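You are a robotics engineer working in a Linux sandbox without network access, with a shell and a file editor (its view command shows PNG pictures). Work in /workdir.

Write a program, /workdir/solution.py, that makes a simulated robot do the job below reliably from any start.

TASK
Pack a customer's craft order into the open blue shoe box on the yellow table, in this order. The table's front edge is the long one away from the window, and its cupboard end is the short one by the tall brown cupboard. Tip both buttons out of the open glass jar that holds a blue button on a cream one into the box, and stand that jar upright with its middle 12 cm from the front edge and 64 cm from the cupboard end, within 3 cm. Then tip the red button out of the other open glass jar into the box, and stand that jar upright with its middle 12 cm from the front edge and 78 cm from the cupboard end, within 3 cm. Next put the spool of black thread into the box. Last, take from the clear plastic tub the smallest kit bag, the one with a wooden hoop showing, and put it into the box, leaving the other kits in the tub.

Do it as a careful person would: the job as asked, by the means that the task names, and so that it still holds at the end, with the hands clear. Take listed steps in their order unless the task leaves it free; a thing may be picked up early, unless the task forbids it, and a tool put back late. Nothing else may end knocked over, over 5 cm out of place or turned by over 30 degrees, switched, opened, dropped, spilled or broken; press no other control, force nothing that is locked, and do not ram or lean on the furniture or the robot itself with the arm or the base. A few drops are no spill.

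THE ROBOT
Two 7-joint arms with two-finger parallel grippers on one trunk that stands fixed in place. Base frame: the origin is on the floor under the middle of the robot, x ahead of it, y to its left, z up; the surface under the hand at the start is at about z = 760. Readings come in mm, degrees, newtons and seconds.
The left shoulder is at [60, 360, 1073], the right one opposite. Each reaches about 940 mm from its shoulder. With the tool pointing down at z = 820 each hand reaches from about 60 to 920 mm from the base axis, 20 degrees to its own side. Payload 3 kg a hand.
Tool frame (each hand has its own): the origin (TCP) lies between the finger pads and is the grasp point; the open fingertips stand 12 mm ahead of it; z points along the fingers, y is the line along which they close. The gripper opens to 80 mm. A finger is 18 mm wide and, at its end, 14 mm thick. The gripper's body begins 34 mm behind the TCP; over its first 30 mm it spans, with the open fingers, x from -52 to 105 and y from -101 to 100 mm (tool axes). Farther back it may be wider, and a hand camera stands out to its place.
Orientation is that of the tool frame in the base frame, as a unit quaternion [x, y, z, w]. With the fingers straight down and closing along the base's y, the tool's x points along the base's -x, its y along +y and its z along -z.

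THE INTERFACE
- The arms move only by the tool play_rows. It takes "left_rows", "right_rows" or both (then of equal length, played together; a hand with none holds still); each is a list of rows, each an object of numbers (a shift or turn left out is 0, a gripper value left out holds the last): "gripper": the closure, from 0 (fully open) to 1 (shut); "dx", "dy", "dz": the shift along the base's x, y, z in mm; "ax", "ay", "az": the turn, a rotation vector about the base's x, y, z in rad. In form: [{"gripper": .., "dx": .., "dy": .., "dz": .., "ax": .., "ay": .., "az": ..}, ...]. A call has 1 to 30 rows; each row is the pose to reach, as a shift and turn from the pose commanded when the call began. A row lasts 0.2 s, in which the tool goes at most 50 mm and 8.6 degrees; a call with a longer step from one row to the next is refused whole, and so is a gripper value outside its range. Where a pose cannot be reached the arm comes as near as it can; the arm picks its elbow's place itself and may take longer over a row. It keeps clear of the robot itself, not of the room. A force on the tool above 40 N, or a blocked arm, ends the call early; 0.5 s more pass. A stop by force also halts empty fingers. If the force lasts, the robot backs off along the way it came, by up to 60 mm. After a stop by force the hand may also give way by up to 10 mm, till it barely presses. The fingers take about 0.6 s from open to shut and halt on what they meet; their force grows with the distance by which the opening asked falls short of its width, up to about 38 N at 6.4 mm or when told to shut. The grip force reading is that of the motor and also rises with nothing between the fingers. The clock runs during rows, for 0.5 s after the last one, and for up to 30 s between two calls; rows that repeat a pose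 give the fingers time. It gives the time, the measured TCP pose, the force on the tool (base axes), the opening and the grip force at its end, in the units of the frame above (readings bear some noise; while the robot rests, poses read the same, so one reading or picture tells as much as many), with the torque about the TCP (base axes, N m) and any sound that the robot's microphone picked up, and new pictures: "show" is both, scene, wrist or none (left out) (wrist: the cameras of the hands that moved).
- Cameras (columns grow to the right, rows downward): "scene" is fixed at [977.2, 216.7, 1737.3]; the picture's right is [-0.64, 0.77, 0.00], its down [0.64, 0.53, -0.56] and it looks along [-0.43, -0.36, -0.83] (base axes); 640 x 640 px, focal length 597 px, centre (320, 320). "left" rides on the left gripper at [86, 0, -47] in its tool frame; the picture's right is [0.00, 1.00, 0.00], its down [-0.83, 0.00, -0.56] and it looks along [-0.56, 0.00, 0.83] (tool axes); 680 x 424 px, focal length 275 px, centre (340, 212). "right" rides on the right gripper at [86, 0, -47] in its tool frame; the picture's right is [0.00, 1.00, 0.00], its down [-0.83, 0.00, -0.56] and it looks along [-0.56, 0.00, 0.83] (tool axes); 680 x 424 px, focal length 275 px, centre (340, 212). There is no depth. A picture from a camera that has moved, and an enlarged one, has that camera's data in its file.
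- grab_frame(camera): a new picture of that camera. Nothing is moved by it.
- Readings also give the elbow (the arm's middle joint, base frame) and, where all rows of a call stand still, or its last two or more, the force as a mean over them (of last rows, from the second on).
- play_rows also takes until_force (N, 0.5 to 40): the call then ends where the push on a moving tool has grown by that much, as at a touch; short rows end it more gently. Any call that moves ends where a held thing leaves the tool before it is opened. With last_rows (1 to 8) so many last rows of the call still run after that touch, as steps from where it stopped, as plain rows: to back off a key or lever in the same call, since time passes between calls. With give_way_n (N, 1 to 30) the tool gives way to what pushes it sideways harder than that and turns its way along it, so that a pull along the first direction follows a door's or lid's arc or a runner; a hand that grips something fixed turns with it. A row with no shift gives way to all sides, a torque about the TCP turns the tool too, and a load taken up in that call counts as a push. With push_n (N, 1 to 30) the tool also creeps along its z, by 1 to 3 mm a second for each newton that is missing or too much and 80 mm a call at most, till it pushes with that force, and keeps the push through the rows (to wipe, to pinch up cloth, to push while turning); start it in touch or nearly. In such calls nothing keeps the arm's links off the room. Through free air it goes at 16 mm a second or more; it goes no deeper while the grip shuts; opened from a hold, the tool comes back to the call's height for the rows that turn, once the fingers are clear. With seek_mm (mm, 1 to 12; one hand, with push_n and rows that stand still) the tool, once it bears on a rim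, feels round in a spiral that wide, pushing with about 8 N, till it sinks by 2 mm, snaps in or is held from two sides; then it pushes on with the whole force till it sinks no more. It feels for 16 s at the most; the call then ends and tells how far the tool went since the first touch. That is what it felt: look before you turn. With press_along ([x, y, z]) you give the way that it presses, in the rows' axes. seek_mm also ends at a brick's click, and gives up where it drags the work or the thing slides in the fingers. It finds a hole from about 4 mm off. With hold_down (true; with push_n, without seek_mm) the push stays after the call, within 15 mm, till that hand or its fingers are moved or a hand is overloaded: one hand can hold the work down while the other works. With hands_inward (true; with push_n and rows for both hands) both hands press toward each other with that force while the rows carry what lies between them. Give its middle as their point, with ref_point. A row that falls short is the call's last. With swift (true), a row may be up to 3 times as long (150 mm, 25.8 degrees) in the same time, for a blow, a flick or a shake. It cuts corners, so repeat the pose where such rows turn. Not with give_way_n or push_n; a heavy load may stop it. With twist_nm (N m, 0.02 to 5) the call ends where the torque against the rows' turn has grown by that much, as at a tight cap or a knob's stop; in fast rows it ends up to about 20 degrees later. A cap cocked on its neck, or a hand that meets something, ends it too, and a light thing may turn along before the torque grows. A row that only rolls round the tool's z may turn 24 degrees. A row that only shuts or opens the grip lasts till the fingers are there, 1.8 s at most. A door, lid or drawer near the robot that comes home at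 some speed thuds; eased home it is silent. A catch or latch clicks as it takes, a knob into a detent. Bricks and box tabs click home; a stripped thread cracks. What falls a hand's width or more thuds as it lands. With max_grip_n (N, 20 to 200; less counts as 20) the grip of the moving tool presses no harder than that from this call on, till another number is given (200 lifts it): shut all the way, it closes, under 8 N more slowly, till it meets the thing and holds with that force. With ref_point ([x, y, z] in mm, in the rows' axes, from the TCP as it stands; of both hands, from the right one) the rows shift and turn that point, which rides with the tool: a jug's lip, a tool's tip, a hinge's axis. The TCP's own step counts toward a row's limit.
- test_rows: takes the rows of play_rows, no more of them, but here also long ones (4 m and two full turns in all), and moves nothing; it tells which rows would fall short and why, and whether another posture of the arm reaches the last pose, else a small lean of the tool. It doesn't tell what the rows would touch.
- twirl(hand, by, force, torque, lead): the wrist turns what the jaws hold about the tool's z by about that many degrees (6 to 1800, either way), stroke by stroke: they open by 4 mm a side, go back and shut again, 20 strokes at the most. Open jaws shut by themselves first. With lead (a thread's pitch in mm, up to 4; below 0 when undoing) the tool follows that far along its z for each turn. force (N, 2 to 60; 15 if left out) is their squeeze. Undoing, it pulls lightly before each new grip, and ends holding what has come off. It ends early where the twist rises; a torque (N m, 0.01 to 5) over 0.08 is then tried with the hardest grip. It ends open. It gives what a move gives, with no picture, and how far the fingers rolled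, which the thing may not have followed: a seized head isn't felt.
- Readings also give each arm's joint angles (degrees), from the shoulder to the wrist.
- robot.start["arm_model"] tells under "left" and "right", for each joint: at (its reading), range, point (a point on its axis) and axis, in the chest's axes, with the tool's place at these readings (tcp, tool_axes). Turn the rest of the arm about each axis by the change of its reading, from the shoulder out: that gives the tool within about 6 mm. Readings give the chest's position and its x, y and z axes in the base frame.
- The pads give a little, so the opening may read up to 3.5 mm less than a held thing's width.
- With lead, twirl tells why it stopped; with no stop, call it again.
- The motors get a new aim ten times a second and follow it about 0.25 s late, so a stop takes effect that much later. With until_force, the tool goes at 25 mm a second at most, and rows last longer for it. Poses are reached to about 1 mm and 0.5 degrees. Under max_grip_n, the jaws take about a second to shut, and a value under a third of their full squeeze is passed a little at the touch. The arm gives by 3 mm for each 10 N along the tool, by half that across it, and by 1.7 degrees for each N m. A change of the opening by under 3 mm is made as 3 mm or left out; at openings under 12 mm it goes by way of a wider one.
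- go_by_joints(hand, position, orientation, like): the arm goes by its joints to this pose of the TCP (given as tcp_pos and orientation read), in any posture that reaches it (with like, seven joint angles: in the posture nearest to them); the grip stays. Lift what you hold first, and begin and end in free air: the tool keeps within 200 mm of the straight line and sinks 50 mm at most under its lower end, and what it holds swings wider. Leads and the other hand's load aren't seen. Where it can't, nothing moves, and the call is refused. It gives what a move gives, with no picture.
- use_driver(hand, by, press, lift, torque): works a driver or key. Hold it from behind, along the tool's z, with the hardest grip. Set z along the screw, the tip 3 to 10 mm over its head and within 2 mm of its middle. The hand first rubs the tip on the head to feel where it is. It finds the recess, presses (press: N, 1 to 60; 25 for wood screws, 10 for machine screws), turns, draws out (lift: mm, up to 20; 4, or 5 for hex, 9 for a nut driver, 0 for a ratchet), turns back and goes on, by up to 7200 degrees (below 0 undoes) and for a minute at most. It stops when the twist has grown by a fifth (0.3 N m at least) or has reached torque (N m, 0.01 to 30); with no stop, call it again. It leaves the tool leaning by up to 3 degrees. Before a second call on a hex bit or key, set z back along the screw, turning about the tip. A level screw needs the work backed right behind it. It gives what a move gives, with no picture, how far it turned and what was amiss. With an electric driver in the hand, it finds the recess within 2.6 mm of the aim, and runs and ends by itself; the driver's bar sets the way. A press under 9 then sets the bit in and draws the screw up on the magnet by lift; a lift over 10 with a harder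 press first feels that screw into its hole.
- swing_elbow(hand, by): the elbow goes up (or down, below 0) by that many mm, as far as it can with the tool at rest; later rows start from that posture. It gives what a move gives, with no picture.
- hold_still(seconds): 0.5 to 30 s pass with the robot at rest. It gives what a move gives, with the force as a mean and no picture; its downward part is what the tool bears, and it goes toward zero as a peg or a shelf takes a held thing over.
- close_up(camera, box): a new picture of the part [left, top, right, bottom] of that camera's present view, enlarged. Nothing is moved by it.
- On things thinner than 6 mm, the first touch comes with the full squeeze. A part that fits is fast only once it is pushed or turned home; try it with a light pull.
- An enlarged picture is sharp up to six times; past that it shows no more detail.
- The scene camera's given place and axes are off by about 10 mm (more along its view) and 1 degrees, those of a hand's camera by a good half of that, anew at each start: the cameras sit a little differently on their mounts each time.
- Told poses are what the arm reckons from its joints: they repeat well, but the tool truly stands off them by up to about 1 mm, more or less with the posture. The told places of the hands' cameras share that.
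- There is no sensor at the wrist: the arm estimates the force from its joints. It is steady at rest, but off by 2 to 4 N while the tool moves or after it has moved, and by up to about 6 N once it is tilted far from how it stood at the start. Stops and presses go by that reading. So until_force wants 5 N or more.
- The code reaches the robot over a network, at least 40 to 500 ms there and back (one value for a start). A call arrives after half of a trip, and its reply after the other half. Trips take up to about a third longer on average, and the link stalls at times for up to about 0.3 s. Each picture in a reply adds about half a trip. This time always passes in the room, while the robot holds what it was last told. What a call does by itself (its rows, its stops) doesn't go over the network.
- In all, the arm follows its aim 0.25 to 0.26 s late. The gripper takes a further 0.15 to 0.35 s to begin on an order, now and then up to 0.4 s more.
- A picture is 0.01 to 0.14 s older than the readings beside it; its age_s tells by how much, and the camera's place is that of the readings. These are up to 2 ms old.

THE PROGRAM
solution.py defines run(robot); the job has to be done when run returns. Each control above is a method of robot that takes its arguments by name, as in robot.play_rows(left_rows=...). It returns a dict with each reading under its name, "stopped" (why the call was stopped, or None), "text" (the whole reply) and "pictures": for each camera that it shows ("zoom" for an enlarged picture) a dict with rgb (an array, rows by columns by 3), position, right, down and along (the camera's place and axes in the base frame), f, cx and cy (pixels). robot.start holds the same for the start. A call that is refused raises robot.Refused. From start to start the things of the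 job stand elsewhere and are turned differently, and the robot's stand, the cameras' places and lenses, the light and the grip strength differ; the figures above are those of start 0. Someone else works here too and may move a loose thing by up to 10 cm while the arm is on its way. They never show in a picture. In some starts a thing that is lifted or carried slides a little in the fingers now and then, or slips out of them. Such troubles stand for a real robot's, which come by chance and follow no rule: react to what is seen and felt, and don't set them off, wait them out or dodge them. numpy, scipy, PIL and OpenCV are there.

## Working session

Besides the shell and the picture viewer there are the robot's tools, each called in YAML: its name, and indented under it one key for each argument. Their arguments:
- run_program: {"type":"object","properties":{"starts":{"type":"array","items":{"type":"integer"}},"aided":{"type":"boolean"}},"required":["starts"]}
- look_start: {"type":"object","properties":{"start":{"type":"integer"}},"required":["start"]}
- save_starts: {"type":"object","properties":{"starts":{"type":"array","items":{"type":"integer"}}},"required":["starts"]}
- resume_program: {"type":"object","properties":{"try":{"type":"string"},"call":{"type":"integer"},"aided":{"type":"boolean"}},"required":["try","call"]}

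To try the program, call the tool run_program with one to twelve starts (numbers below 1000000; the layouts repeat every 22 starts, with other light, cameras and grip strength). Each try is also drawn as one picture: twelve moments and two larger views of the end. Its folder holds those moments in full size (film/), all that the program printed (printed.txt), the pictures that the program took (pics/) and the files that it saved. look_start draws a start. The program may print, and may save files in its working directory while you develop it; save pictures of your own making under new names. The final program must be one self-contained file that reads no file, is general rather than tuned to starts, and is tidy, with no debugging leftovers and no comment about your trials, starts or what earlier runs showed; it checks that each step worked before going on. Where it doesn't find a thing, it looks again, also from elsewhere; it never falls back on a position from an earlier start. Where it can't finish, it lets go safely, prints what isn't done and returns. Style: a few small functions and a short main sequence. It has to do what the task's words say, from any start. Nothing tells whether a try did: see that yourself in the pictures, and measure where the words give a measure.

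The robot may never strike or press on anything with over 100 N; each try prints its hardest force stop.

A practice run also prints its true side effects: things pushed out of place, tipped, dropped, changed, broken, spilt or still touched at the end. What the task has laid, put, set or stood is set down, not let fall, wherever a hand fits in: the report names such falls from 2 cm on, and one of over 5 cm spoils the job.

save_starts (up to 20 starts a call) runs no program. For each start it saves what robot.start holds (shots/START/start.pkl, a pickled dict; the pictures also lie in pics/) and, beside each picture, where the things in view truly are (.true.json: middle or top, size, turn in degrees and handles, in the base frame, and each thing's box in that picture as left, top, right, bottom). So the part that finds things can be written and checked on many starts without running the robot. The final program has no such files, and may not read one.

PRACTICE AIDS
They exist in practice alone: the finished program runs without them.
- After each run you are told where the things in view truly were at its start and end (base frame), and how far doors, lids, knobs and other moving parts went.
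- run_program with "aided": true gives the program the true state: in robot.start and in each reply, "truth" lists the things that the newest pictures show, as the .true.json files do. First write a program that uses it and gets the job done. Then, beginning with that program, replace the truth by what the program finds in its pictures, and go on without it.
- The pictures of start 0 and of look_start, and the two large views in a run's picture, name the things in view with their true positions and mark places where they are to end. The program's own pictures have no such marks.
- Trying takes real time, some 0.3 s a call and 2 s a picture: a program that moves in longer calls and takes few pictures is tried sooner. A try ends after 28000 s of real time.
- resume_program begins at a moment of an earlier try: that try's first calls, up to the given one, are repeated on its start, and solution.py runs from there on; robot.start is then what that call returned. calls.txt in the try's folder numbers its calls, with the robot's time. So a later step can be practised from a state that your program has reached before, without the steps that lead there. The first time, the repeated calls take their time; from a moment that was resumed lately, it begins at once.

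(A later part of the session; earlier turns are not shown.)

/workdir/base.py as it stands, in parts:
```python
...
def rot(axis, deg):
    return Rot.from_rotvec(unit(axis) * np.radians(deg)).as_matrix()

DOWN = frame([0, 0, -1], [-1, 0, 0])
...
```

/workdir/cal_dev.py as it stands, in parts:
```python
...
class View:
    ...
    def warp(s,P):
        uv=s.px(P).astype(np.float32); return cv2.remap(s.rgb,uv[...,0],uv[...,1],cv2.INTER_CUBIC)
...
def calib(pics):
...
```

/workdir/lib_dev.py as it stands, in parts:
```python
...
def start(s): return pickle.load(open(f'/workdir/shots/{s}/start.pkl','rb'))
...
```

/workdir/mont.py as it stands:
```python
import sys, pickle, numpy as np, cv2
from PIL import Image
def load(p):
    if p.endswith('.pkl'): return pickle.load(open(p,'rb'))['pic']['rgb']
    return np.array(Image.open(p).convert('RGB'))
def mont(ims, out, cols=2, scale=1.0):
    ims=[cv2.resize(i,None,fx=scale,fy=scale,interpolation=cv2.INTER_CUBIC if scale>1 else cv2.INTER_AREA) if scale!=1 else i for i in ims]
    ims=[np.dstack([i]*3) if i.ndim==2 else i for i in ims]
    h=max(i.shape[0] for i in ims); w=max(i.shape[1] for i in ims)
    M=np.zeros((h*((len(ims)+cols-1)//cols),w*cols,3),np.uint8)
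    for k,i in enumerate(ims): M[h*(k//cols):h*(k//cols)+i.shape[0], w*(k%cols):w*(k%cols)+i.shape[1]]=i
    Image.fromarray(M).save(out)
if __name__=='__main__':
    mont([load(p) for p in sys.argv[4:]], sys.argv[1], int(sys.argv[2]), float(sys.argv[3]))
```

resume_program:
  try: "004_start0"
  call: 3
  aided: true

```text
start 0: the program ran to its end; ended at 22 s after 9 calls; force stops 0; side effects: kit dream catcher is still touched; picture: runs/006_start0/film.png
truly, at the start (base frame, mm): tall jam jar middle [650.0, 120.0, 804.0], turned -90.0 degrees; shoe box middle [542.0, -140.0, 818.0], turned 83.0 degrees; coat button middle [650.0, 120.0, 771.0], turned -90.0 degrees; yellow table top [550.0, 320.0, 760.0], turned -90.0 degrees; tall jam jar middle [690.0, 250.0, 804.0], turned -90.0 degrees; coat button middle [690.0, 250.0, 766.0], turned -90.0 degrees; thread spool middle [771.0, 38.0, 781.0], turned -11.0 degrees; stock shoe box top [542.0, -140.0, 764.0], turned 83.0 degrees; dream catcher kit middle [759.0, -414.0, 860.0], turned -90.0 degrees
truly, at the end (base frame, mm): tall jam jar middle [650.0, 120.0, 804.0], turned -90.0 degrees; shoe box middle [542.0, -140.0, 818.0], turned 83.0 degrees; coat button middle [650.0, 120.0, 771.0], turned -90.0 degrees; yellow table top [550.0, 320.0, 760.0], turned -90.0 degrees; tall jam jar middle [690.0, 250.0, 804.0], turned -90.0 degrees; coat button middle [690.0, 250.0, 766.0], turned -90.0 degrees; thread spool middle [771.0, 38.0, 781.0], turned -11.0 degrees; stock shoe box top [542.0, -140.0, 764.0], turned 83.0 degrees; dream catcher kit middle [546.0, -265.0, 1018.0]; colouring kit middle [813.0, -383.0, 891.0], turned -91.0 degrees; scratch art kit middle [786.0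, -417.0, 866.0]; navy fabric pack middle [763.0, -168.0, 773.0], turned -85.0 degrees; lolly stick kit middle [829.0, -420.0, 871.0], turned -89.0 degrees; clear plastic tub middle [783.0, -417.0, 809.0], turned -90.0 degrees
right t=7.4 p=[ 756.6 -419.7  960.8] err=0.4/0.3 F=[ 2.  -1.3 -0.2] gap=29.5 q=[2.7, 24.8, -7.9, 109.0, 11.4, 25.1, 76.6] stop=None
right t=9.9 p=[ 743.3 -420.8  923. ] err=1.0/0.4 F=[ 1. -1.  0.] gap=29.5 q=[2.1, 26.6, -7.0, 112.8, 12.8, 19.2, 75.1] stop=None
     [('dream ', [745.0, -409.0, 860.0], None), ('scratc', [786.0, -417.0, 866.0], None), ('colour', [813.0, -383.0, 891.0], 15), ('lolly ', [829.0, -420.0, 871.0], 8), ('clear ', [783.0, -417.0, 809.0], 0)]
right t=11.3 p=[ 735.8 -419.8  908.8] err=0.4/0.2 F=[ 0.2 -0.9  0.2] gap=29.5 q=[1.2, 27.1, -5.8, 114.5, 14.2, 16.9, 73.9] stop=None
     [('dream ', [742.0, -408.0, 858.0], None), ('scratc', [786.0, -417.0, 866.0], None), ('colour', [813.0, -383.0, 891.0], 15), ('lolly ', [829.0, -420.0, 871.0], 8), ('clear ', [783.0, -417.0, 809.0], 0)]
right grip 0: gap=1.5 gf=38.0 F=[ 0.1 -1.6 -0.1] stop=None
     [('dream ', [741.0, -411.0, 858.0], None), ('scratc', [786.0, -417.0, 866.0], None), ('colour', [813.0, -383.0, 891.0], 15), ('lolly ', [829.0, -420.0, 871.0], 8), ('clear ', [783.0, -417.0, 809.0], 0)]
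right t=14.3 p=[ 735.8 -419.5  958.2] err=0.5/0.1 F=[-0.3 -0.2  1.3] gap=1.5 q=[4.4, 25.0, -10.5, 104.6, 7.9, 41.0, 79.9] stop=None
     [('dream ', [738.0, -411.0, 907.0], None), ('scratc', [786.0, -417.0, 866.0], None), ('colour', [813.0, -383.0, 891.0], 15), ('lolly ', [829.0, -420.0, 871.0], 8), ('clear ', [783.0, -417.0, 809.0], 0)]
right t=16.0 p=[ 735.6 -419.6 1058.8] err=0.6/0.2 F=[2.7 0.6 1.2] gap=1.5 q=[4.4, 24.2, -11.6, 87.5, 5.3, 69.0, 81.9] stop=None
     [('dream ', [727.0, -416.0, 1006.0], None), ('colour', [813.0, -383.0, 891.0], 15), ('scratc', [786.0, -417.0, 866.0], None), ('lolly ', [829.0, -420.0, 871.0], 8), ('clear ', [783.0, -417.0, 809.0], 0)]
right t=19.0 p=[ 537.7 -260.  1078.9] err=1.3/0.3 F=[ 0.8 -1.2 -1.2] gap=1.8 q=[12.6, -10.6, -0.8, 129.5, -0.1, 60.9, 18.9] stop=None
     [('dream ', [546.0, -267.0, 1022.0], None), ('colour', [813.0, -383.0, 891.0], 15), ('scratc', [786.0, -417.0, 866.0], None), ('lolly ', [829.0, -420.0, 871.0], 8), ('clear ', [783.0, -417.0, 809.0], 0)]
left t=22.0 p=[ 511.7  -36.2 1074.3] err=0.2/0.3 F=[1.  1.2 0.5] gap=80.0 q=[32.0, 0.1, 5.8, 125.8, 46.7, 35.8, -79.9] stop=None
```

```bash
cd /workdir; D=runs/006_start0; ls $D/pics | grep png | tr '\n' ' '; python3 mont.py v/a.png 3 0.9 $(ls $D/pics/*right.png | tail -6) $D/l1.pkl
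```

```text
006_right.png 007_right.png 009_right.png 010_right.png 011_right.png 012_right.png 012_scene.png 014_left.png 
```

View /workdir/v/a.png

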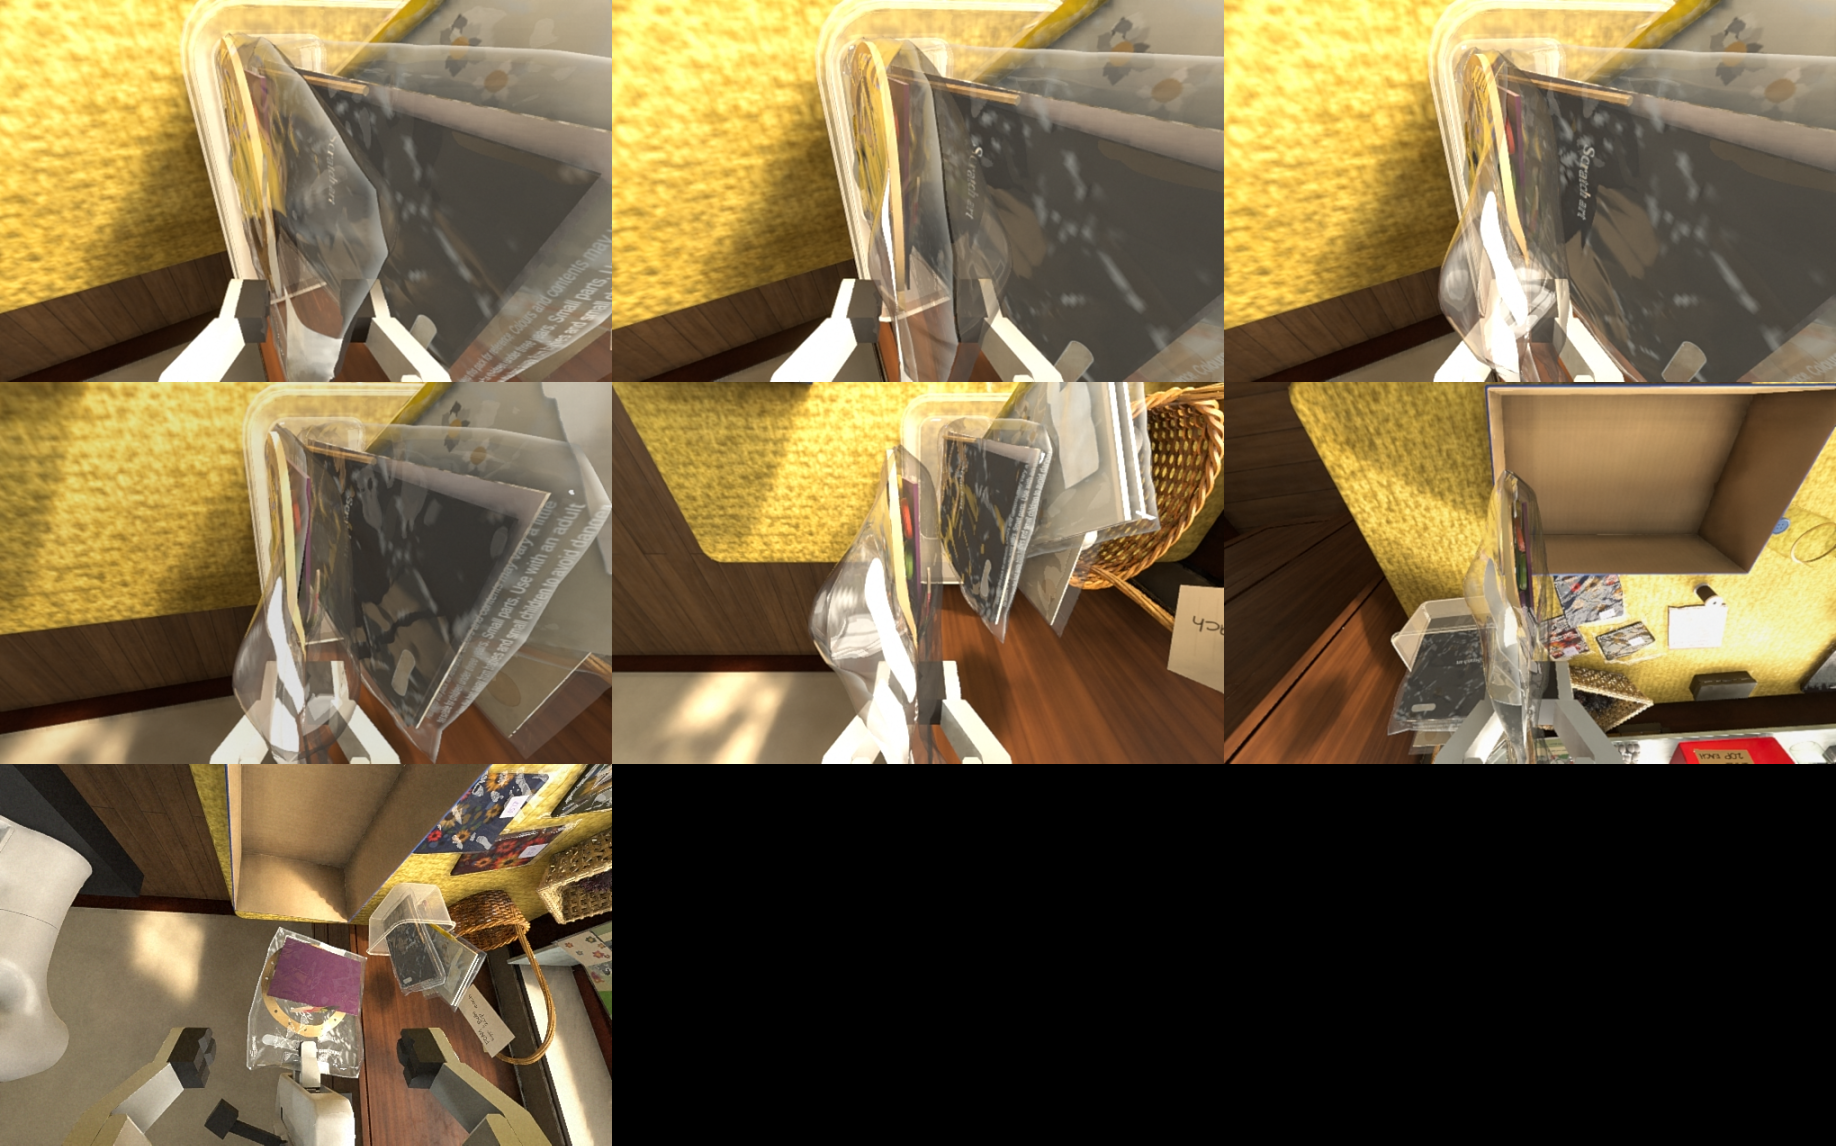

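```bash
cd /workdir
cat > t1.py <<'E'
from cal_dev import *
from mont import mont
from base import rot, DOWN
d=pickle.load(open('runs/006_start0/l1.pkl','rb'))
L=[pickle.load(open(f'runs/003_start0/{n}.pkl','rb'))['pic'] for n in ('l0','l1','l2','l3')]+[pickle.load(open(f'runs/002_start0/{n}.pkl','rb'))['pic'] for n in ('l1','l2')]
fix=calib(L); print(fix); np.save('fix0l.npy',fix)
v=View(d['pic'],fix)
G=rot([0,0,1],-7)@DOWN; p=np.array([537.7,-260,1078.9])
xs,zs=np.meshgrid(np.arange(-130,140,0.33),np.arange(-110,170,0.33))
im=v.warp(p+xs[...,None]*G[:,0]+zs[...,None]*G[:,2]).copy()
for x in range(-120,140,20): cv2.putText(im,f'|{x}',(int((x+130)/.33)-2,150),0,.4,(0,255,0))
for z in range(-100,170,20): cv2.putText(im,f'-{z}',(int(250/.33),int((z+110)/.33)+4),0,.4,(0,255,0))
mont([im],'v/a.png',1)
E
python3 t1.py
```

```text
0 1 201 178 0.11 0.64
0 2 38 11 0.25 0.99
0 3 30 4 0.08 1.1
0 4 171 149 0.1 0.5
0 5 46 16 0.08 1.0
1 2 37 21 0.15 1.13
1 3 25 6 0.12 1.61
1 4 373 347 0.1 1.47
1 5 74 52 0.12 2.17
2 3 336 278 0.22 0.27
2 4 61 24 0.15 1.68
2 5 406 368 0.16 1.81
3 4 37 6 0.22 1.92
3 5 216 176 0.23 1.02
4 5 114 98 0.12 0.86
[-7.34339495e-01  3.07692995e+00 -9.84041658e+00  2.51434057e-03
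  5.41283938e-03 -6.34330021e-03]
```

View /workdir/v/a.png

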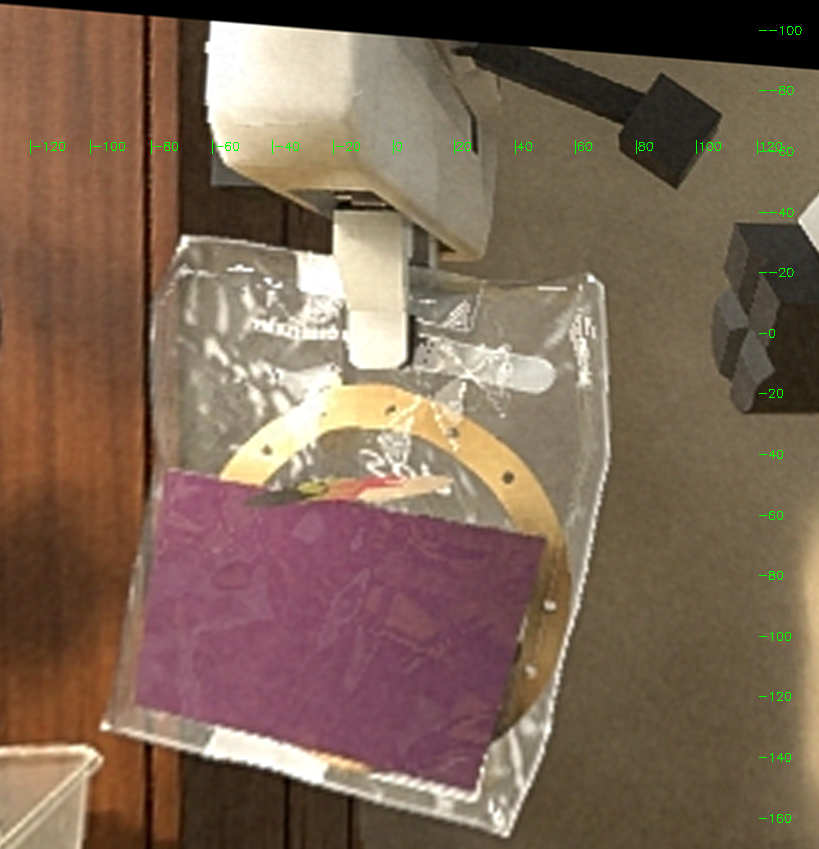

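```bash
cd /workdir
cat > aided1.py <<'E'
import pickle
import numpy as np
from scipy.spatial.transform import Rotation as Rot

TABLE = 760.0
UP = np.array([0.0, 0.0, 1.0])
EYE = np.array([86.0, 0.0, -47.0])
LENS = np.array([[0, -0.8277, -0.5612], [1, 0, 0], [0, -0.5612, 0.8277]])
COUNT = [0]

def unit(v):
    return np.asarray(v, float) / np.linalg.norm(v)

def rot(axis, deg):
    return Rot.from_rotvec(unit(axis) * np.radians(deg)).as_matrix()

def heading(deg):
    return np.array([np.cos(np.radians(deg)), np.sin(np.radians(deg)), 0.0])

def at(p, z):
    return np.array([p[0], p[1], z], float)

def slant(az, tilt):
    return rot(UP, az) @ rot([0, 1, 0], 180 - tilt)

def view_pose(target, az, lean, distance):
    R = slant(az, lean - 34)
    return np.asarray(target, float) - distance * R @ LENS[:, 2] - R @ EYE, R

def block(xs, ys, zs):
    axes = [np.linspace(a, b, int(abs(b - a) // 14) + 2) for a, b in (xs, ys, zs)]
    return np.stack(np.meshgrid(*axes), -1).reshape(-1, 3)

def hand_points(gap):
    link = block((-50, 50), (-50, 50), (-100, -260))
    parts = [block((-22, 22), (-101, 101), (-34, -48)), block((-31, 31), (-102, 102), (-50, -100)),
             block((-52, -30), (-20, 20), (-36, -70)), block((78, 110), (-17, 17), (-50, -86)),
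             block((30, 80), (-8, 8), (-75, -100)), link[np.hypot(link[:, 0], link[:, 1]) < 56]]
    for s in (-1, 1):
        parts += [block((-9, 9), (s * gap / 2, s * (gap / 2 + 14)), (12, -8)),
                  block((-10, 10), (s * gap / 2, s * (gap / 2 + 26)), (-20, -34))]
    return np.vstack(parts)

def clearance(P, box, posts):
    q = np.abs((P - box[0]) @ rot(UP, box[1]))
    d = np.column_stack([q[:, 0] - 156, q[:, 1] - 96, P[:, 2] - TABLE - 116])
    gaps = [np.linalg.norm(np.maximum(d, 0), axis=1) + np.minimum(d.max(1), 0)]
    for c, r, h in posts:
        d = np.column_stack([np.linalg.norm((P - c)[:, :2], axis=1) - r, P[:, 2] - TABLE - h])
        gaps.append(np.linalg.norm(np.maximum(d, 0), axis=1) + np.minimum(d.max(1), 0))
    return np.min(gaps)

class Lost(Exception):
    pass

class Arm:
    def __init__(s, robot, side):
        s.robot, s.side = robot, side
        s.take(robot.start)
    def take(s, r):
        s.r = r
        s.p = np.array(r[s.side + '_tcp_pos']); s.R = Rot.from_quat(r[s.side + '_orientation']).as_matrix()
        s.gap = r[s.side + '_finger_gap']; s.F = np.array(r[s.side + '_contact_force']); s.q = r[s.side + '_joint angles']
        return r
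    def path(s, way, step, turn):
        out = []; p, R = s.p, s.R
        for q, Q in way:
            rv = Rot.from_matrix(Q @ R.T).as_rotvec()
            n = int(max(1, np.ceil(np.linalg.norm(q - p) / step), np.ceil(np.degrees(np.linalg.norm(rv)) / turn)))
            out += [(p + (q - p) * i / n, Rot.from_rotvec(rv * i / n).as_matrix() @ R) for i in range(1, n + 1)]
            p, R = q, Q
        return out
    def rows(s, poses, gap=None):
        rows = []
        for p, R in poses:
            row = dict(zip(('dx', 'dy', 'dz', 'ax', 'ay', 'az'), map(float, [*(p - s.p), *Rot.from_matrix(R @ s.R.T).as_rotvec()])))
            if gap is not None: row['gripper'] = 1 - gap / 80
            rows.append(row)
        return {s.side + '_rows': rows}
    def can(s, *way):
        text = s.robot.test_rows(**s.rows(s.path(way, 400, 60)))['text']
        print('   test:', text[:200])
        return 'would fall short:' not in text
    def go(s, *way, step=45, turn=8, gap=None, **kw):
        poses = s.path(way, step, turn)
        for i in range(0, len(poses), 30):
            r = s.take(s.robot.play_rows(**s.rows(poses[i:i + 30], gap), **kw))
            if r['stopped']: break
        err = np.linalg.norm(s.p - poses[-1][0]); aerr = np.degrees(Rot.from_matrix(s.R @ poses[-1][1].T).magnitude())
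        print(f"{s.side[0]} t={r['time_s']} p={s.p.round()} e={err:.0f}/{aerr:.0f} Fz={s.F[2]} gap={s.gap} q={[int(x) for x in s.q]} {(r['stopped'] or '')[:90]} {[l for l in r['text'].split(chr(10)) if 'heard' in l] or ''}")
        if r['stopped'] and 'left the tool' in r['stopped']: raise Lost()
        return r
    def grip(s, gap):
        r = s.take(s.robot.play_rows(**{s.side + '_rows': [{'gripper': 1 - gap / 80}]}))
        print(f"{s.side[0]} grip {gap}: gap={s.gap} gf={r[s.side+'_grip_force']} F={s.F} {r['stopped'] or ''}")
    def look(s, name, cam=None):
        cam = cam or s.side
        r = s.robot.grab_frame(camera=cam); COUNT[0] += 1
        pickle.dump(dict(pic=r['pictures'][cam], cam=cam, p=s.p, R=s.R, gap=s.gap, truth=r.get('truth')), open(f'{COUNT[0]:02d}_{name}.pkl', 'wb'))
        W.update(r['truth'], name)

class World:
    def update(s, truth, name=''):
        s.truth = truth; seen = []
        for t in truth:
            c = np.array(t.get('centre', t.get('top')))
            if t['name'] == 'shoe box': s.box = (at(c, TABLE), t['yaw'] % 180)
            if t['name'] == 'thread spool' and c[1] < 400: s.spool = c
            if t['name'] == 'dream catcher kit': s.kit = c
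            if t['name'] == 'yellow table': s.corner = c - [160, 860, 0]
            if any(k in t['name'] for k in ('shoe box', 'jam jar', 'coat button', 'thread spool', 'dream')) and 'centre' in t:
                seen.append(f"{t['name'].split()[-1]}{c.astype(int).tolist()}" + (f"t{t['tilt']}" if t.get('tilt') else ''))
        print('   ', name, ' '.join(seen))
    def jar(s, near):
        J = [np.array(t['centre']) for t in s.truth if t['name'] == 'tall jam jar']
        J = [j for j in J if np.linalg.norm((j - near)[:2]) < 110]
        return min(J, key=lambda j: np.linalg.norm((j - near)[:2])) if J else near
W = World()

def best_az(p, tilt, options, liked, posts, gap=80, back=70):
    H = hand_points(gap); out = []
    for az in options:
        R = slant(az, tilt)
        c = min(clearance(p - b * R[:, 2] + H @ R.T, W.box, posts) for b in (0, back / 2, back))
        out.append((min(c, 20) - 0.1 * abs(az - liked), az, c))
    out.sort(reverse=True); print('   az', out[0])
    return out[0][1]

TH = 50
def pour_jar(L, k, jars, goal):
    L.go(view_pose(at(jars[k], 820), -40, 28, 200), gap=80); L.look(f'jar{k}_top')
    for _ in range(3):
        jars[k] = W.jar(jars[k]); posts = [(jars[1 - k], 33, 88), (W.spool, 14, 43)]
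        p = at(jars[k], 841); G = slant(best_az(p, TH, range(-110, 50, 5), -55, posts), TH)
        L.go((p - 75 * G[:, 2] + 30 * UP, G), (p - 60 * G[:, 2], G)); L.look(f'jar{k}_pre')
        if np.linalg.norm((W.jar(jars[k]) - p)[:2]) > 3: continue
        L.go((p, G), step=15); L.look(f'jar{k}_at')
        if np.linalg.norm((W.jar(jars[k]) - p)[:2]) < 4: break
        L.go((p - 60 * G[:, 2], G), step=20)
    L.grip(0)
    L.go((at(p, 990), G), step=30); L.look(f'jar{k}_lift')
    G = slant(-100, TH)
    for _ in range(3):
        box = W.box
        p = at(box[0] - 55 * heading(box[1]), 985)
        L.go((p, G), (p, G @ rot(UP, 60)), (p, G @ rot(UP, 120)), step=35); L.look(f'jar{k}_over')
        if np.linalg.norm(W.box[0] - box[0]) < 15: break
    flip = rot(UP, 180)
    L.go((p, G @ flip), (p, slant(-100, 98) @ flip), (p, slant(-100, 98) @ flip), (p, slant(-100, 98) @ flip)); L.look(f'jar{k}_tipped')
    L.go((p, G @ flip)); L.look(f'jar{k}_back')
    L.go((p, G @ rot(UP, 90)), (p, G))
    g = at(goal, 841); G = slant(best_az(g, TH, range(-120, 50, 5), -75, posts), TH)
    L.go((at(g, 985), G), (g + 14 * UP, G), step=35); L.look(f'jar{k}_goal')
    L.go((g - 10 * UP, G), step=5, until_force=6)
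    L.grip(80)
    L.go((L.p - 60 * G[:, 2], G), step=20); L.look(f'jar{k}_left')
    L.go((L.p + 60 * UP, G))
    jars[k] = goal

def spool(L, jars):
    L.go(view_pose(at(W.spool, 800), -40, 28, 220), gap=60); L.look('spool_top')
    for _ in range(3):
        p = at(W.spool, 792); G = slant(best_az(p, -13, range(-130, 60, 10), -20, [(j, 33, 88) for j in jars], 60), -13)
        L.go((p + 110 * UP, G), (p + 50 * UP, G)); L.look('spool_pre')
        if np.linalg.norm((W.spool - p)[:2]) < 4: break
    L.go((p, G), step=15); L.look('spool_at')
    L.grip(0); L.go((at(p, 930), G), step=30)
    for _ in range(3):
        box = W.box
        e = heading(box[1]); out = heading(box[1] - 90)
        G = rot(out, 14) @ slant(box[1] - 90, -13)
        p = box[0] + 50 * e + 10 * out
        L.go((at(p, 930), G)); L.look('spool_over')
        if np.linalg.norm(W.box[0] - box[0]) < 4: break
    L.go((at(p, 812), G), step=25); L.look('spool_in')
    L.go((at(p, 788), G), step=5, until_force=6)
    L.grip(45)
    L.go((at(p, 930), G), step=25); L.look('spool_done')

def kit(R):
    R.go(view_pose(at(W.kit, 860), 0, 55, 260), gap=30); R.look('kit_front')
    def hand(a): return rot([0, 1, 0], -a) @ slant(-90, 0)
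    G = hand(22); k = W.kit
    def tcp(dx, z): return at(k + [dx, 6, 0], z) - 12 * G[:, 2] - 15 * G[:, 1]
    R.go((tcp(-20, 1060), G), (tcp(16, 985), G)); R.look('kit_pre')
    R.go((tcp(16, 955), G), (tcp(14, 930), G), (tcp(3, 918), G), (tcp(-5, 903), G), step=8); R.look('kit_at')
    R.grip(0)
    p = R.p
    R.go((p + 50 * UP, hand(10)), (p + 160 * UP, hand(0)), step=20); R.look('kit_lift')
    for _ in range(3):
        box = W.box
        e = heading(box[1]); out = heading(box[1] - 90)
        G = slant(box[1] - 90, 0); p = box[0] - 120 * e
        R.go((at(p, 1065), G), step=30); R.look('kit_over')
        if np.linalg.norm(W.box[0] - box[0]) < 6: break
    R.go((at(p, 915), G), step=25); R.look('kit_in')
    way = [(at(p + 135 * np.sin(a) * e + 8 * a / 1.35 * out, 775 + 135 * np.cos(a)), slant(box[1] - 90, -14 * a / 1.35)) for a in np.linspace(0.2, 1.35, 7)]
    R.go(*way, step=25); R.look('kit_laid')
    R.grip(25)
    R.go((at(R.p, 960), R.R), step=25); R.look('kit_done')

def run(robot):
    L, R = Arm(robot, 'left'), Arm(robot, 'right')
    W.update(robot.start['truth'], 'start')
    pickle.dump(robot.start, open('00_start.pkl', 'wb'))
    jars = sorted((np.array(t['centre']) for t in W.truth if t['name'] == 'tall jam jar'), key=lambda c: c[1])
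    for i, (t, az, lean) in enumerate([((560, -200, 760), 45, 25), ((560, -330, 760), -50, 15)]):
        R.go(view_pose(t, az, lean, 430)); R.look(f'surveyR{i}')
    R.go((np.array([450., -420, 1150]), slant(0, 0))); R.look('surveyR2')
    for i, (t, az, lean) in enumerate([((620, 180, 760), 35, 25), ((600, 80, 760), -65, 25)]):
        L.go(view_pose(t, az, lean, 380)); L.look(f'surveyL{i}')
    try:
        pour_jar(L, 0, jars, W.corner + [120, 640, 0])
        pour_jar(L, 1, jars, W.corner + [120, 780, 0])
        spool(L, jars)
        L.go((at(L.p, 1050), L.R), (np.array([480., 300, 1120]), slant(-20, 0))); L.look('parked')
        kit(R)
    except Lost:
        for i in range(2):
            robot.hold_still(seconds=1)
            L.look('lostL'); R.look('lostR'); L.look('lostS', 'scene')
E
cp aided1.py solution.py; python3 -c "
from aided1 import *
print(slant(0,0).round(2), slant(0,48).round(2), (slant(0,0)@LENS).round(2), view_pose((560,-200,760),45,25,430)[0], len(hand_points(80)), slant(-90,0).round(2), (rot(heading(0),14)@slant(0,-13)).round(2))"
```

```text
[[-1.  0.  0.]
 [ 0.  1.  0.]
 [-0.  0. -1.]] [[-0.67  0.    0.74]
 [ 0.    1.    0.  ]
 [-0.74  0.   -0.67]] [[ 0.    0.83  0.56]
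 [ 1.    0.    0.  ]
 [ 0.    0.56 -0.83]] [ 485.69759047 -274.30240953 1089.40456835] 1882 [[-0.  1.  0.]
 [ 1.  0. -0.]
 [-0.  0. -1.]] [[-0.97  0.   -0.22]
 [-0.05  0.97  0.24]
 [ 0.22  0.24 -0.95]]
```

run_program:
  starts: [0]
  aided: true

```text
start 0: the program ran to its end; ended at 130 s after 92 calls; force stops 0; side effects: jar stock tipped; picture: runs/007_start0/film.png
truly, at the start (base frame, mm): tall jam jar middle [650.0, 120.0, 804.0], turned -90.0 degrees; shoe box middle [542.0, -140.0, 818.0], turned 83.0 degrees; coat button middle [650.0, 120.0, 771.0], turned -90.0 degrees; yellow table top [550.0, 320.0, 760.0], turned -90.0 degrees; tall jam jar middle [690.0, 250.0, 804.0], turned -90.0 degrees; coat button middle [690.0, 250.0, 766.0], turned -90.0 degrees; thread spool middle [771.0, 38.0, 781.0], turned -11.0 degrees; stock shoe box top [542.0, -140.0, 764.0], turned 83.0 degrees; dream catcher kit middle [759.0, -414.0, 860.0], turned -90.0 degrees
truly, at the end (base frame, mm): tall jam jar middle [517.0, 75.0, 792.0], turned -168.0 degrees; shoe box middle [542.0, -142.0, 818.0], turned 83.0 degrees; coat button middle [524.0, 64.0, 769.0], turned 8.0 degrees; coat button middle [520.0, 59.0, 772.0], turned 65.0 degrees; yellow table top [550.0, 320.0, 760.0], turned -90.0 degrees; tall jam jar middle [508.0, 241.0, 804.0], turned -109.0 degrees; coat button middle [500.0, 237.0, 766.0], turned 97.0 degrees; thread spool middle [771.0, 38.0, 781.0], turned -11.0 degrees; stock shoe box top [542.0, -142.0, 764.0], turned 83.0 degrees; dream catcher kit middle [544.0, -200.0, 775.0]; navy fabric pack middle [763.0, -168.0, 773.0], turned -85.0 degrees; colouring kit middle [813.0, -383.0, 891.0], turned -91.0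 degrees; scratch art kit middle [786.0, -417.0, 866.0]; red fabric pack middle [875.0, -235.0, 766.0], turned -72.0 degrees; clear plastic tub middle [783.0, -417.0, 809.0], turned -90.0 degrees; lolly stick kit middle [829.0, -420.0, 871.0], turned -89.0 degrees
truly, parts that move: kitchen scale tare button slides from 0 (shut) to 2 (open) mm: -0 at the start, -0 to -0 on the way, -0 at the end; button tin lid turns from 0 (shut) to 110 (open) degrees: -0 at the start, -0 to -0 on the way, -0 at the end
0 gap=45.2 q=[1, -24, 5, 136, 2, 67, -14]  
    parked jar[517, 75, 792]t91 box[542, -142, 818] button[524, 64, 769]t166 button[520, 59, 772]t166 jar[508, 241, 804] button[500, 237, 766] spool[771, 38, 781] kit[759, -414, 860]t8
r t=102.7 p=[ 643. -414.  996.] e=0/0 Fz=0.7 gap=29.5 q=[6, 4, -11, 132, 7, 22, -10]  
    kit_front jar[517, 75, 792]t91 box[542, -142, 818] button[524, 64, 769]t166 button[520, 59, 772]t166 jar[508, 241, 804] button[500, 237, 766] spool[771, 38, 781] kit[759, -414, 860]t8
r t=106.3 p=[ 756. -408.  991.] e=1/0 Fz=0.1 gap=29.5 q=[10, 22, -15, 108, 15, 28, 75]  
    kit_pre jar[517, 75, 792]t91 box[542, -142, 818] button[524, 64, 769]t166 button[520, 59, 772]t166 jar[508, 241, 804] button[500, 237, 766] spool[771, 38, 781] kit[759, -414, 860]t8
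r t=109.7 p=[ 736. -408.  909.] e=1/0 Fz=3.7 gap=29.8 q=[8, 27, -12, 114, 19, 17, 71]  
    kit_at jar[517, 75, 792]t91 box[542, -142, 818] button[524, 64, 769]t166 button[520, 59, 772]t166 jar[508, 241, 804] button[500, 237, 766] spool[771, 38, 781] kit[743, -409, 848]
r grip 0: gap=3.0 gf=5.7 F=[ 1.7 -0.1  2.2] 
r t=117.7 p=[ 736. -408. 1068.] e=1/0 Fz=-1.6 gap=3.0 q=[11, 24, -19, 87, 8, 69, 81]  
    kit_lift jar[517, 75, 792]t91 box[542, -142, 818] button[524, 64, 769]t166 button[520, 59, 772]t166 jar[508, 241, 804] button[500, 237, 766] spool[771, 38, 781] kit[731, -417, 997]
r t=120.6 p=[ 528. -262. 1065.] e=1/0 Fz=-0.1 gap=3.0 q=[20, -11, -8, 132, -2, 58, 20]  
    kit_over jar[517, 75, 792]t91 box[542, -142, 818] button[524, 64, 769]t166 button[520, 59, 772]t166 jar[508, 241, 804] button[500, 237, 766] spool[771, 38, 781] kit[540, -269, 994]
r t=123.1 p=[ 528. -260.  915.] e=1/0 Fz=0.0 gap=2.8 q=[19, 3, -7, 141, 0, 36, 18]  
    kit_in jar[517, 75, 792]t91 box[542, -142, 818] button[524, 64, 769]t166 button[520, 59, 772]t166 jar[508, 241, 804] button[500, 237, 766] spool[771, 38, 781] kit[535, -265, 850]
r t=127.3 p=[ 552. -132.  805.] e=1/0 Fz=1.4 gap=3.0 q=[25, 29, -1, 118, 11, 44, 21]  
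    kit_laid jar[517, 75, 792]t91 box[542, -142, 818] button[524, 64, 769]t166 button[520, 59, 772]t166 jar[508, 241, 804] button[500, 237, 766] spool[771, 38, 781] kit[545, -193, 782]
r grip 25: gap=25.0 gf=0.0 F=[ 1.  -1.2  1.3] 
r t=130.3 p=[ 552. -132.  960.] e=1/0 Fz=0.1 gap=25.0 q=[25, 12, -2, 116, 8, 62, 25]  
    kit_done jar[517, 75, 792]t91 box[542, -142, 818] button[524, 64, 769]t166 button[520, 59, 772]t166 jar[508, 241, 804] button[500, 237, 766] spool[771, 38, 781] kit[544, -200, 775]
```

```bash
cd /workdir; D=runs/007_start0; grep -v '^    ' $D/printed.txt | head -52 | cut -c1-200; grep -E 'jar0_(lift|over|tipped|goal|left)|spool_(at|over)' $D/printed.txt | cut -c1-150
```

```text
r t=1.8 p=[ 486. -274. 1089.] e=1/0 Fz=1.4 gap=80.0 q=[14, -15, 0, 131, -5, 71, -29]  
r t=4.9 p=[ 530. -295. 1103.] e=1/0 Fz=-1.4 gap=80.0 q=[4, -7, -2, 120, 14, 78, 48]  
r t=6.9 p=[ 450. -420. 1150.] e=1/0 Fz=-0.5 gap=80.0 q=[3, -30, -10, 136, -5, 73, -4]  
l t=8.8 p=[ 551.  132. 1044.] e=1/0 Fz=0.2 gap=80.0 q=[7, 3, 15, 117, 7, 64, 54]  
l t=12.0 p=[ 565.  156. 1044.] e=1/0 Fz=-0.3 gap=80.0 q=[6, 5, 18, 115, -7, 67, -37]  
l t=13.4 p=[638. 129. 941.] e=1/0 Fz=-0.3 gap=80.0 q=[9, 24, 14, 104, -9, 58, -11]  
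   az (np.float64(15.278305210835498), -75, np.float64(17.278305210835498))
l t=16.1 p=[639. 165. 880.] e=1/1 Fz=-0.1 gap=80.0 q=[-40, 39, 56, 123, 50, 19, -118]  
l t=17.8 p=[650. 120. 840.] e=1/0 Fz=0.1 gap=80.0 q=[-31, 47, 52, 118, 49, 13, -118]  
l grip 0: gap=56.5 gf=37.2 F=[-1.2 -0.2 -0.1] 
l t=21.2 p=[650. 120. 991.] e=1/0 Fz=-1.7 gap=56.5 q=[-38, 25, 59, 121, 49, 27, -103]  
l t=27.0 p=[ 536. -194.  984.] e=1/0 Fz=0.7 gap=56.2 q=[-11, 55, 66, 104, -9, 22, -181]  
l t=29.5 p=[ 534. -194.  985.] e=1/44 Fz=-0.4 gap=53.0 q=[-19, 98, 92, 100, -75, 44, -208]  
l t=30.3 p=[ 535. -195.  984.] e=1/1 Fz=-0.6 gap=53.0 q=[-18, 95, 91, 99, -73, 46, -208]  
l t=35.7 p=[ 536. -195.  986.] e=1/0 Fz=-2.3 gap=53.0 q=[-13, 61, 70, 104, -23, 23, -52]  
   az (20.0, -75, np.float64(45.19814045985287))
l t=38.9 p=[510. 100. 854.] e=1/0 Fz=0.6 gap=53.0 q=[-50, 54, 59, 146, -29, -10, -54]  
l t=40.5 p=[510. 100. 831.] e=0/0 Fz=-0.2 gap=53.0 q=[-46, 56, 55, 145, -29, -12, -55]  
l grip 80: gap=80.0 gf=0.0 F=[-0.2 -1.2  1.4] 
l t=43.0 p=[498. 144. 870.] e=1/0 Fz=0.3 gap=80.0 q=[-62, 54, 64, 151, -33, -5, -55]  
l t=44.3 p=[498. 144. 930.] e=1/0 Fz=0.6 gap=80.0 q=[-72, 52, 77, 153, -31, 2, -50]  
l t=46.8 p=[680. 259. 941.] e=0/0 Fz=-0.1 gap=80.0 q=[-30, 33, 47, 102, -30, 62, -11]  
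   az (20.0, -55, np.float64(107.54379715050273))
l t=49.4 p=[663. 288. 879.] e=1/0 Fz=-0.9 gap=80.0 q=[-67, 60, 63, 130, -30, 2, -51]  
l t=51.1 p=[690. 250. 842.] e=1/0 Fz=0.2 gap=80.0 q=[-55, 63, 56, 122, -29, -1, -51]  
l grip 0: gap=55.5 gf=36.3 F=[ 1.1 -0.3  2.9] 
l t=54.4 p=[690. 250. 988.] e=2/0 Fz=-1.9 gap=55.2 q=[-67, 52, 74, 126, -24, 10, -44]  
l t=61.0 p=[ 536. -196.  985.] e=1/1 Fz=-0.8 gap=55.2 q=[-17, 82, 83, 99, -58, 36, -152]  
l t=63.7 p=[ 532. -197.  987.] e=3/42 Fz=-1.6 gap=55.2 q=[-19, 98, 91, 100, -74, 41, -208]  
l t=64.5 p=[ 535. -196.  984.] e=1/0 Fz=-1.5 gap=55.2 q=[-18, 92, 89, 98, -70, 44, -208]  
l t=69.9 p=[ 535. -198.  985.] e=1/0 Fz=-1.4 gap=55.2 q=[-13, 63, 71, 103, -26, 24, -50]  
   az (20.0, -75, np.float64(87.31092954875237))
l t=74.0 p=[511. 241. 855.] e=1/0 Fz=-0.3 gap=55.2 q=[-80, 62, 65, 149, -37, 9, -64]  
l t=75.5 p=[510. 240. 843.] e=12/0 Fz=2.9 gap=55.2 q=[-79, 63, 63, 149, -38, 8, -65] stopped in row 4 (left hand): the force on the tool changed by as much as was asked; the c 
l grip 80: gap=80.0 gf=0.2 F=[-1.3 -1.1  2.5] 
l t=77.8 p=[498. 285. 882.] e=1/1 Fz=1.4 gap=80.0 q=[-94, 63, 72, 152, -36, 18, -67]  
l t=78.8 p=[498. 285. 942.] e=0/0 Fz=0.4 gap=80.0 q=[-100, 63, 84, 153, -33, 24, -63]  
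l t=82.0 p=[753.  54. 938.] e=1/0 Fz=-1.4 gap=60.0 q=[4, 58, 37, 55, -32, 80, -4]  
   az (20.0, -20, np.float64(56.875255779446604))
l t=83.3 p=[761.  46. 919.] e=78/10 Fz=-0.6 gap=60.0 q=[16, 71, 28, 28, -26, 93, 0]  
l t=84.4 p=[762.  45. 898.] e=107/9 Fz=-0.5 gap=60.0 q=[17, 72, 23, 27, -21, 91, 0]  
l grip 0: gap=0.0 gf=29.7 F=[ 0.2  0.3 -0.2] 
l t=87.6 p=[762.  45. 899.] e=33/9 Fz=-0.6 gap=0.0 q=[17, 72, 23, 27, -21, 91, 0]  
l t=90.4 p=[558. -93. 930.] e=1/1 Fz=-0.4 gap=0.0 q=[27, 45, 22, 72, -17, 84, 46]  
l t=92.8 p=[558. -95. 812.] e=1/0 Fz=-0.1 gap=0.0 q=[29, 54, 20, 74, -19, 73, 47]  
l t=94.4 p=[558. -93. 788.] e=1/0 Fz=-0.2 gap=0.0 q=[29, 56, 19, 73, -20, 71, 47]  
l grip 45: gap=45.2 gf=0.0 F=[ 1.2  1.3 -0.4] 
l t=97.6 p=[558. -94. 930.] e=1/0 Fz=-0.7 gap=45.2 q=[29, 45, 20, 72, -16, 84, 46]  
l t=100.8 p=[ 479.  300. 1120.] e=1/0 Fz=0.0 gap=45.2 q=[1, -24, 5, 136, 2, 67, -14]  
r t=102.7 p=[ 643. -414.  996.] e=0/0 Fz=0.7 gap=29.5 q=[6, 4, -11, 132, 7, 22, -10]  
r t=106.3 p=[ 756. -408.  991.] e=1/0 Fz=0.1 gap=29.5 q=[10, 22, -15, 108, 15, 28, 75]  
r t=109.7 p=[ 736. -408.  909.] e=1/0 Fz=3.7 gap=29.8 q=[8, 27, -12, 114, 19, 17, 71]  
    jar0_lift jar[650, 120, 955] box[542, -140, 818] button[650, 121, 922] button[650, 121, 917] jar[690, 250, 804] button[690, 250, 766] spool[771, 3
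    jar0_over jar[552, -227, 976]t73 box[542, -140, 818] button[562, -252, 952]t73 button[567, -255, 951]t73 jar[690, 250, 804] button[690, 250, 766] 
    jar0_tipped jar[529, -225, 959]t23 box[542, -140, 818] button[539, -228, 924]t23 button[539, -230, 920]t23 jar[690, 250, 804] button[690, 250, 766
    jar0_goal jar[518, 68, 830]t80 box[542, -141, 818] button[529, 41, 809]t80 button[523, 34, 809]t80 jar[690, 250, 804] button[690, 250, 766] spool[
    jar0_left jar[517, 75, 792]t91 box[542, -142, 818] button[524, 64, 769]t166 button[520, 59, 772]t166 jar[690, 250, 804] button[690, 250, 766] spoo
    spool_at jar[517, 75, 792]t91 box[542, -142, 818] button[524, 64, 769]t166 jar[508, 241, 804] button[500, 237, 766] spool[771, 38, 781] kit[759, -
    spool_over jar[517, 75, 792]t91 box[542, -142, 818] button[524, 64, 769]t166 jar[508, 241, 804] button[500, 237, 766] spool[771, 38, 781] kit[759,
```

```bash
cd /workdir
D=runs/007_start0; ls $D/*.pkl | xargs -n1 basename | tr '\n' ' '; python3 mont.py v/a.png 3 0.85 $D/{*jar0_lift,*jar0_over,*jar0_tipped,*jar1_lift,*jar1_tipped,*jar0_left,*kit_at,*kit_laid,*kit_done}.pkl
```

```text
00_start.pkl 01_surveyR0.pkl 02_surveyR1.pkl 03_surveyR2.pkl 04_surveyL0.pkl 05_surveyL1.pkl 06_jar0_top.pkl 07_jar0_pre.pkl 08_jar0_at.pkl 09_jar0_lift.pkl 10_jar0_over.pkl 11_jar0_tipped.pkl 12_jar0_back.pkl 13_jar0_goal.pkl 14_jar0_left.pkl 15_jar1_top.pkl 16_jar1_pre.pkl 17_jar1_at.pkl 18_jar1_lift.pkl 19_jar1_over.pkl 20_jar1_tipped.pkl 21_jar1_back.pkl 22_jar1_goal.pkl 23_jar1_left.pkl 24_spool_top.pkl 25_spool_pre.pkl 26_spool_at.pkl 27_spool_over.pkl 28_spool_in.pkl 29_spool_done.pkl 30_parked.pkl 31_kit_front.pkl 32_kit_pre.pkl 33_kit_at.pkl 34_kit_lift.pkl 35_kit_over.pkl 36_kit_in.pkl 37_kit_laid.pkl 38_kit_done.pkl 
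```

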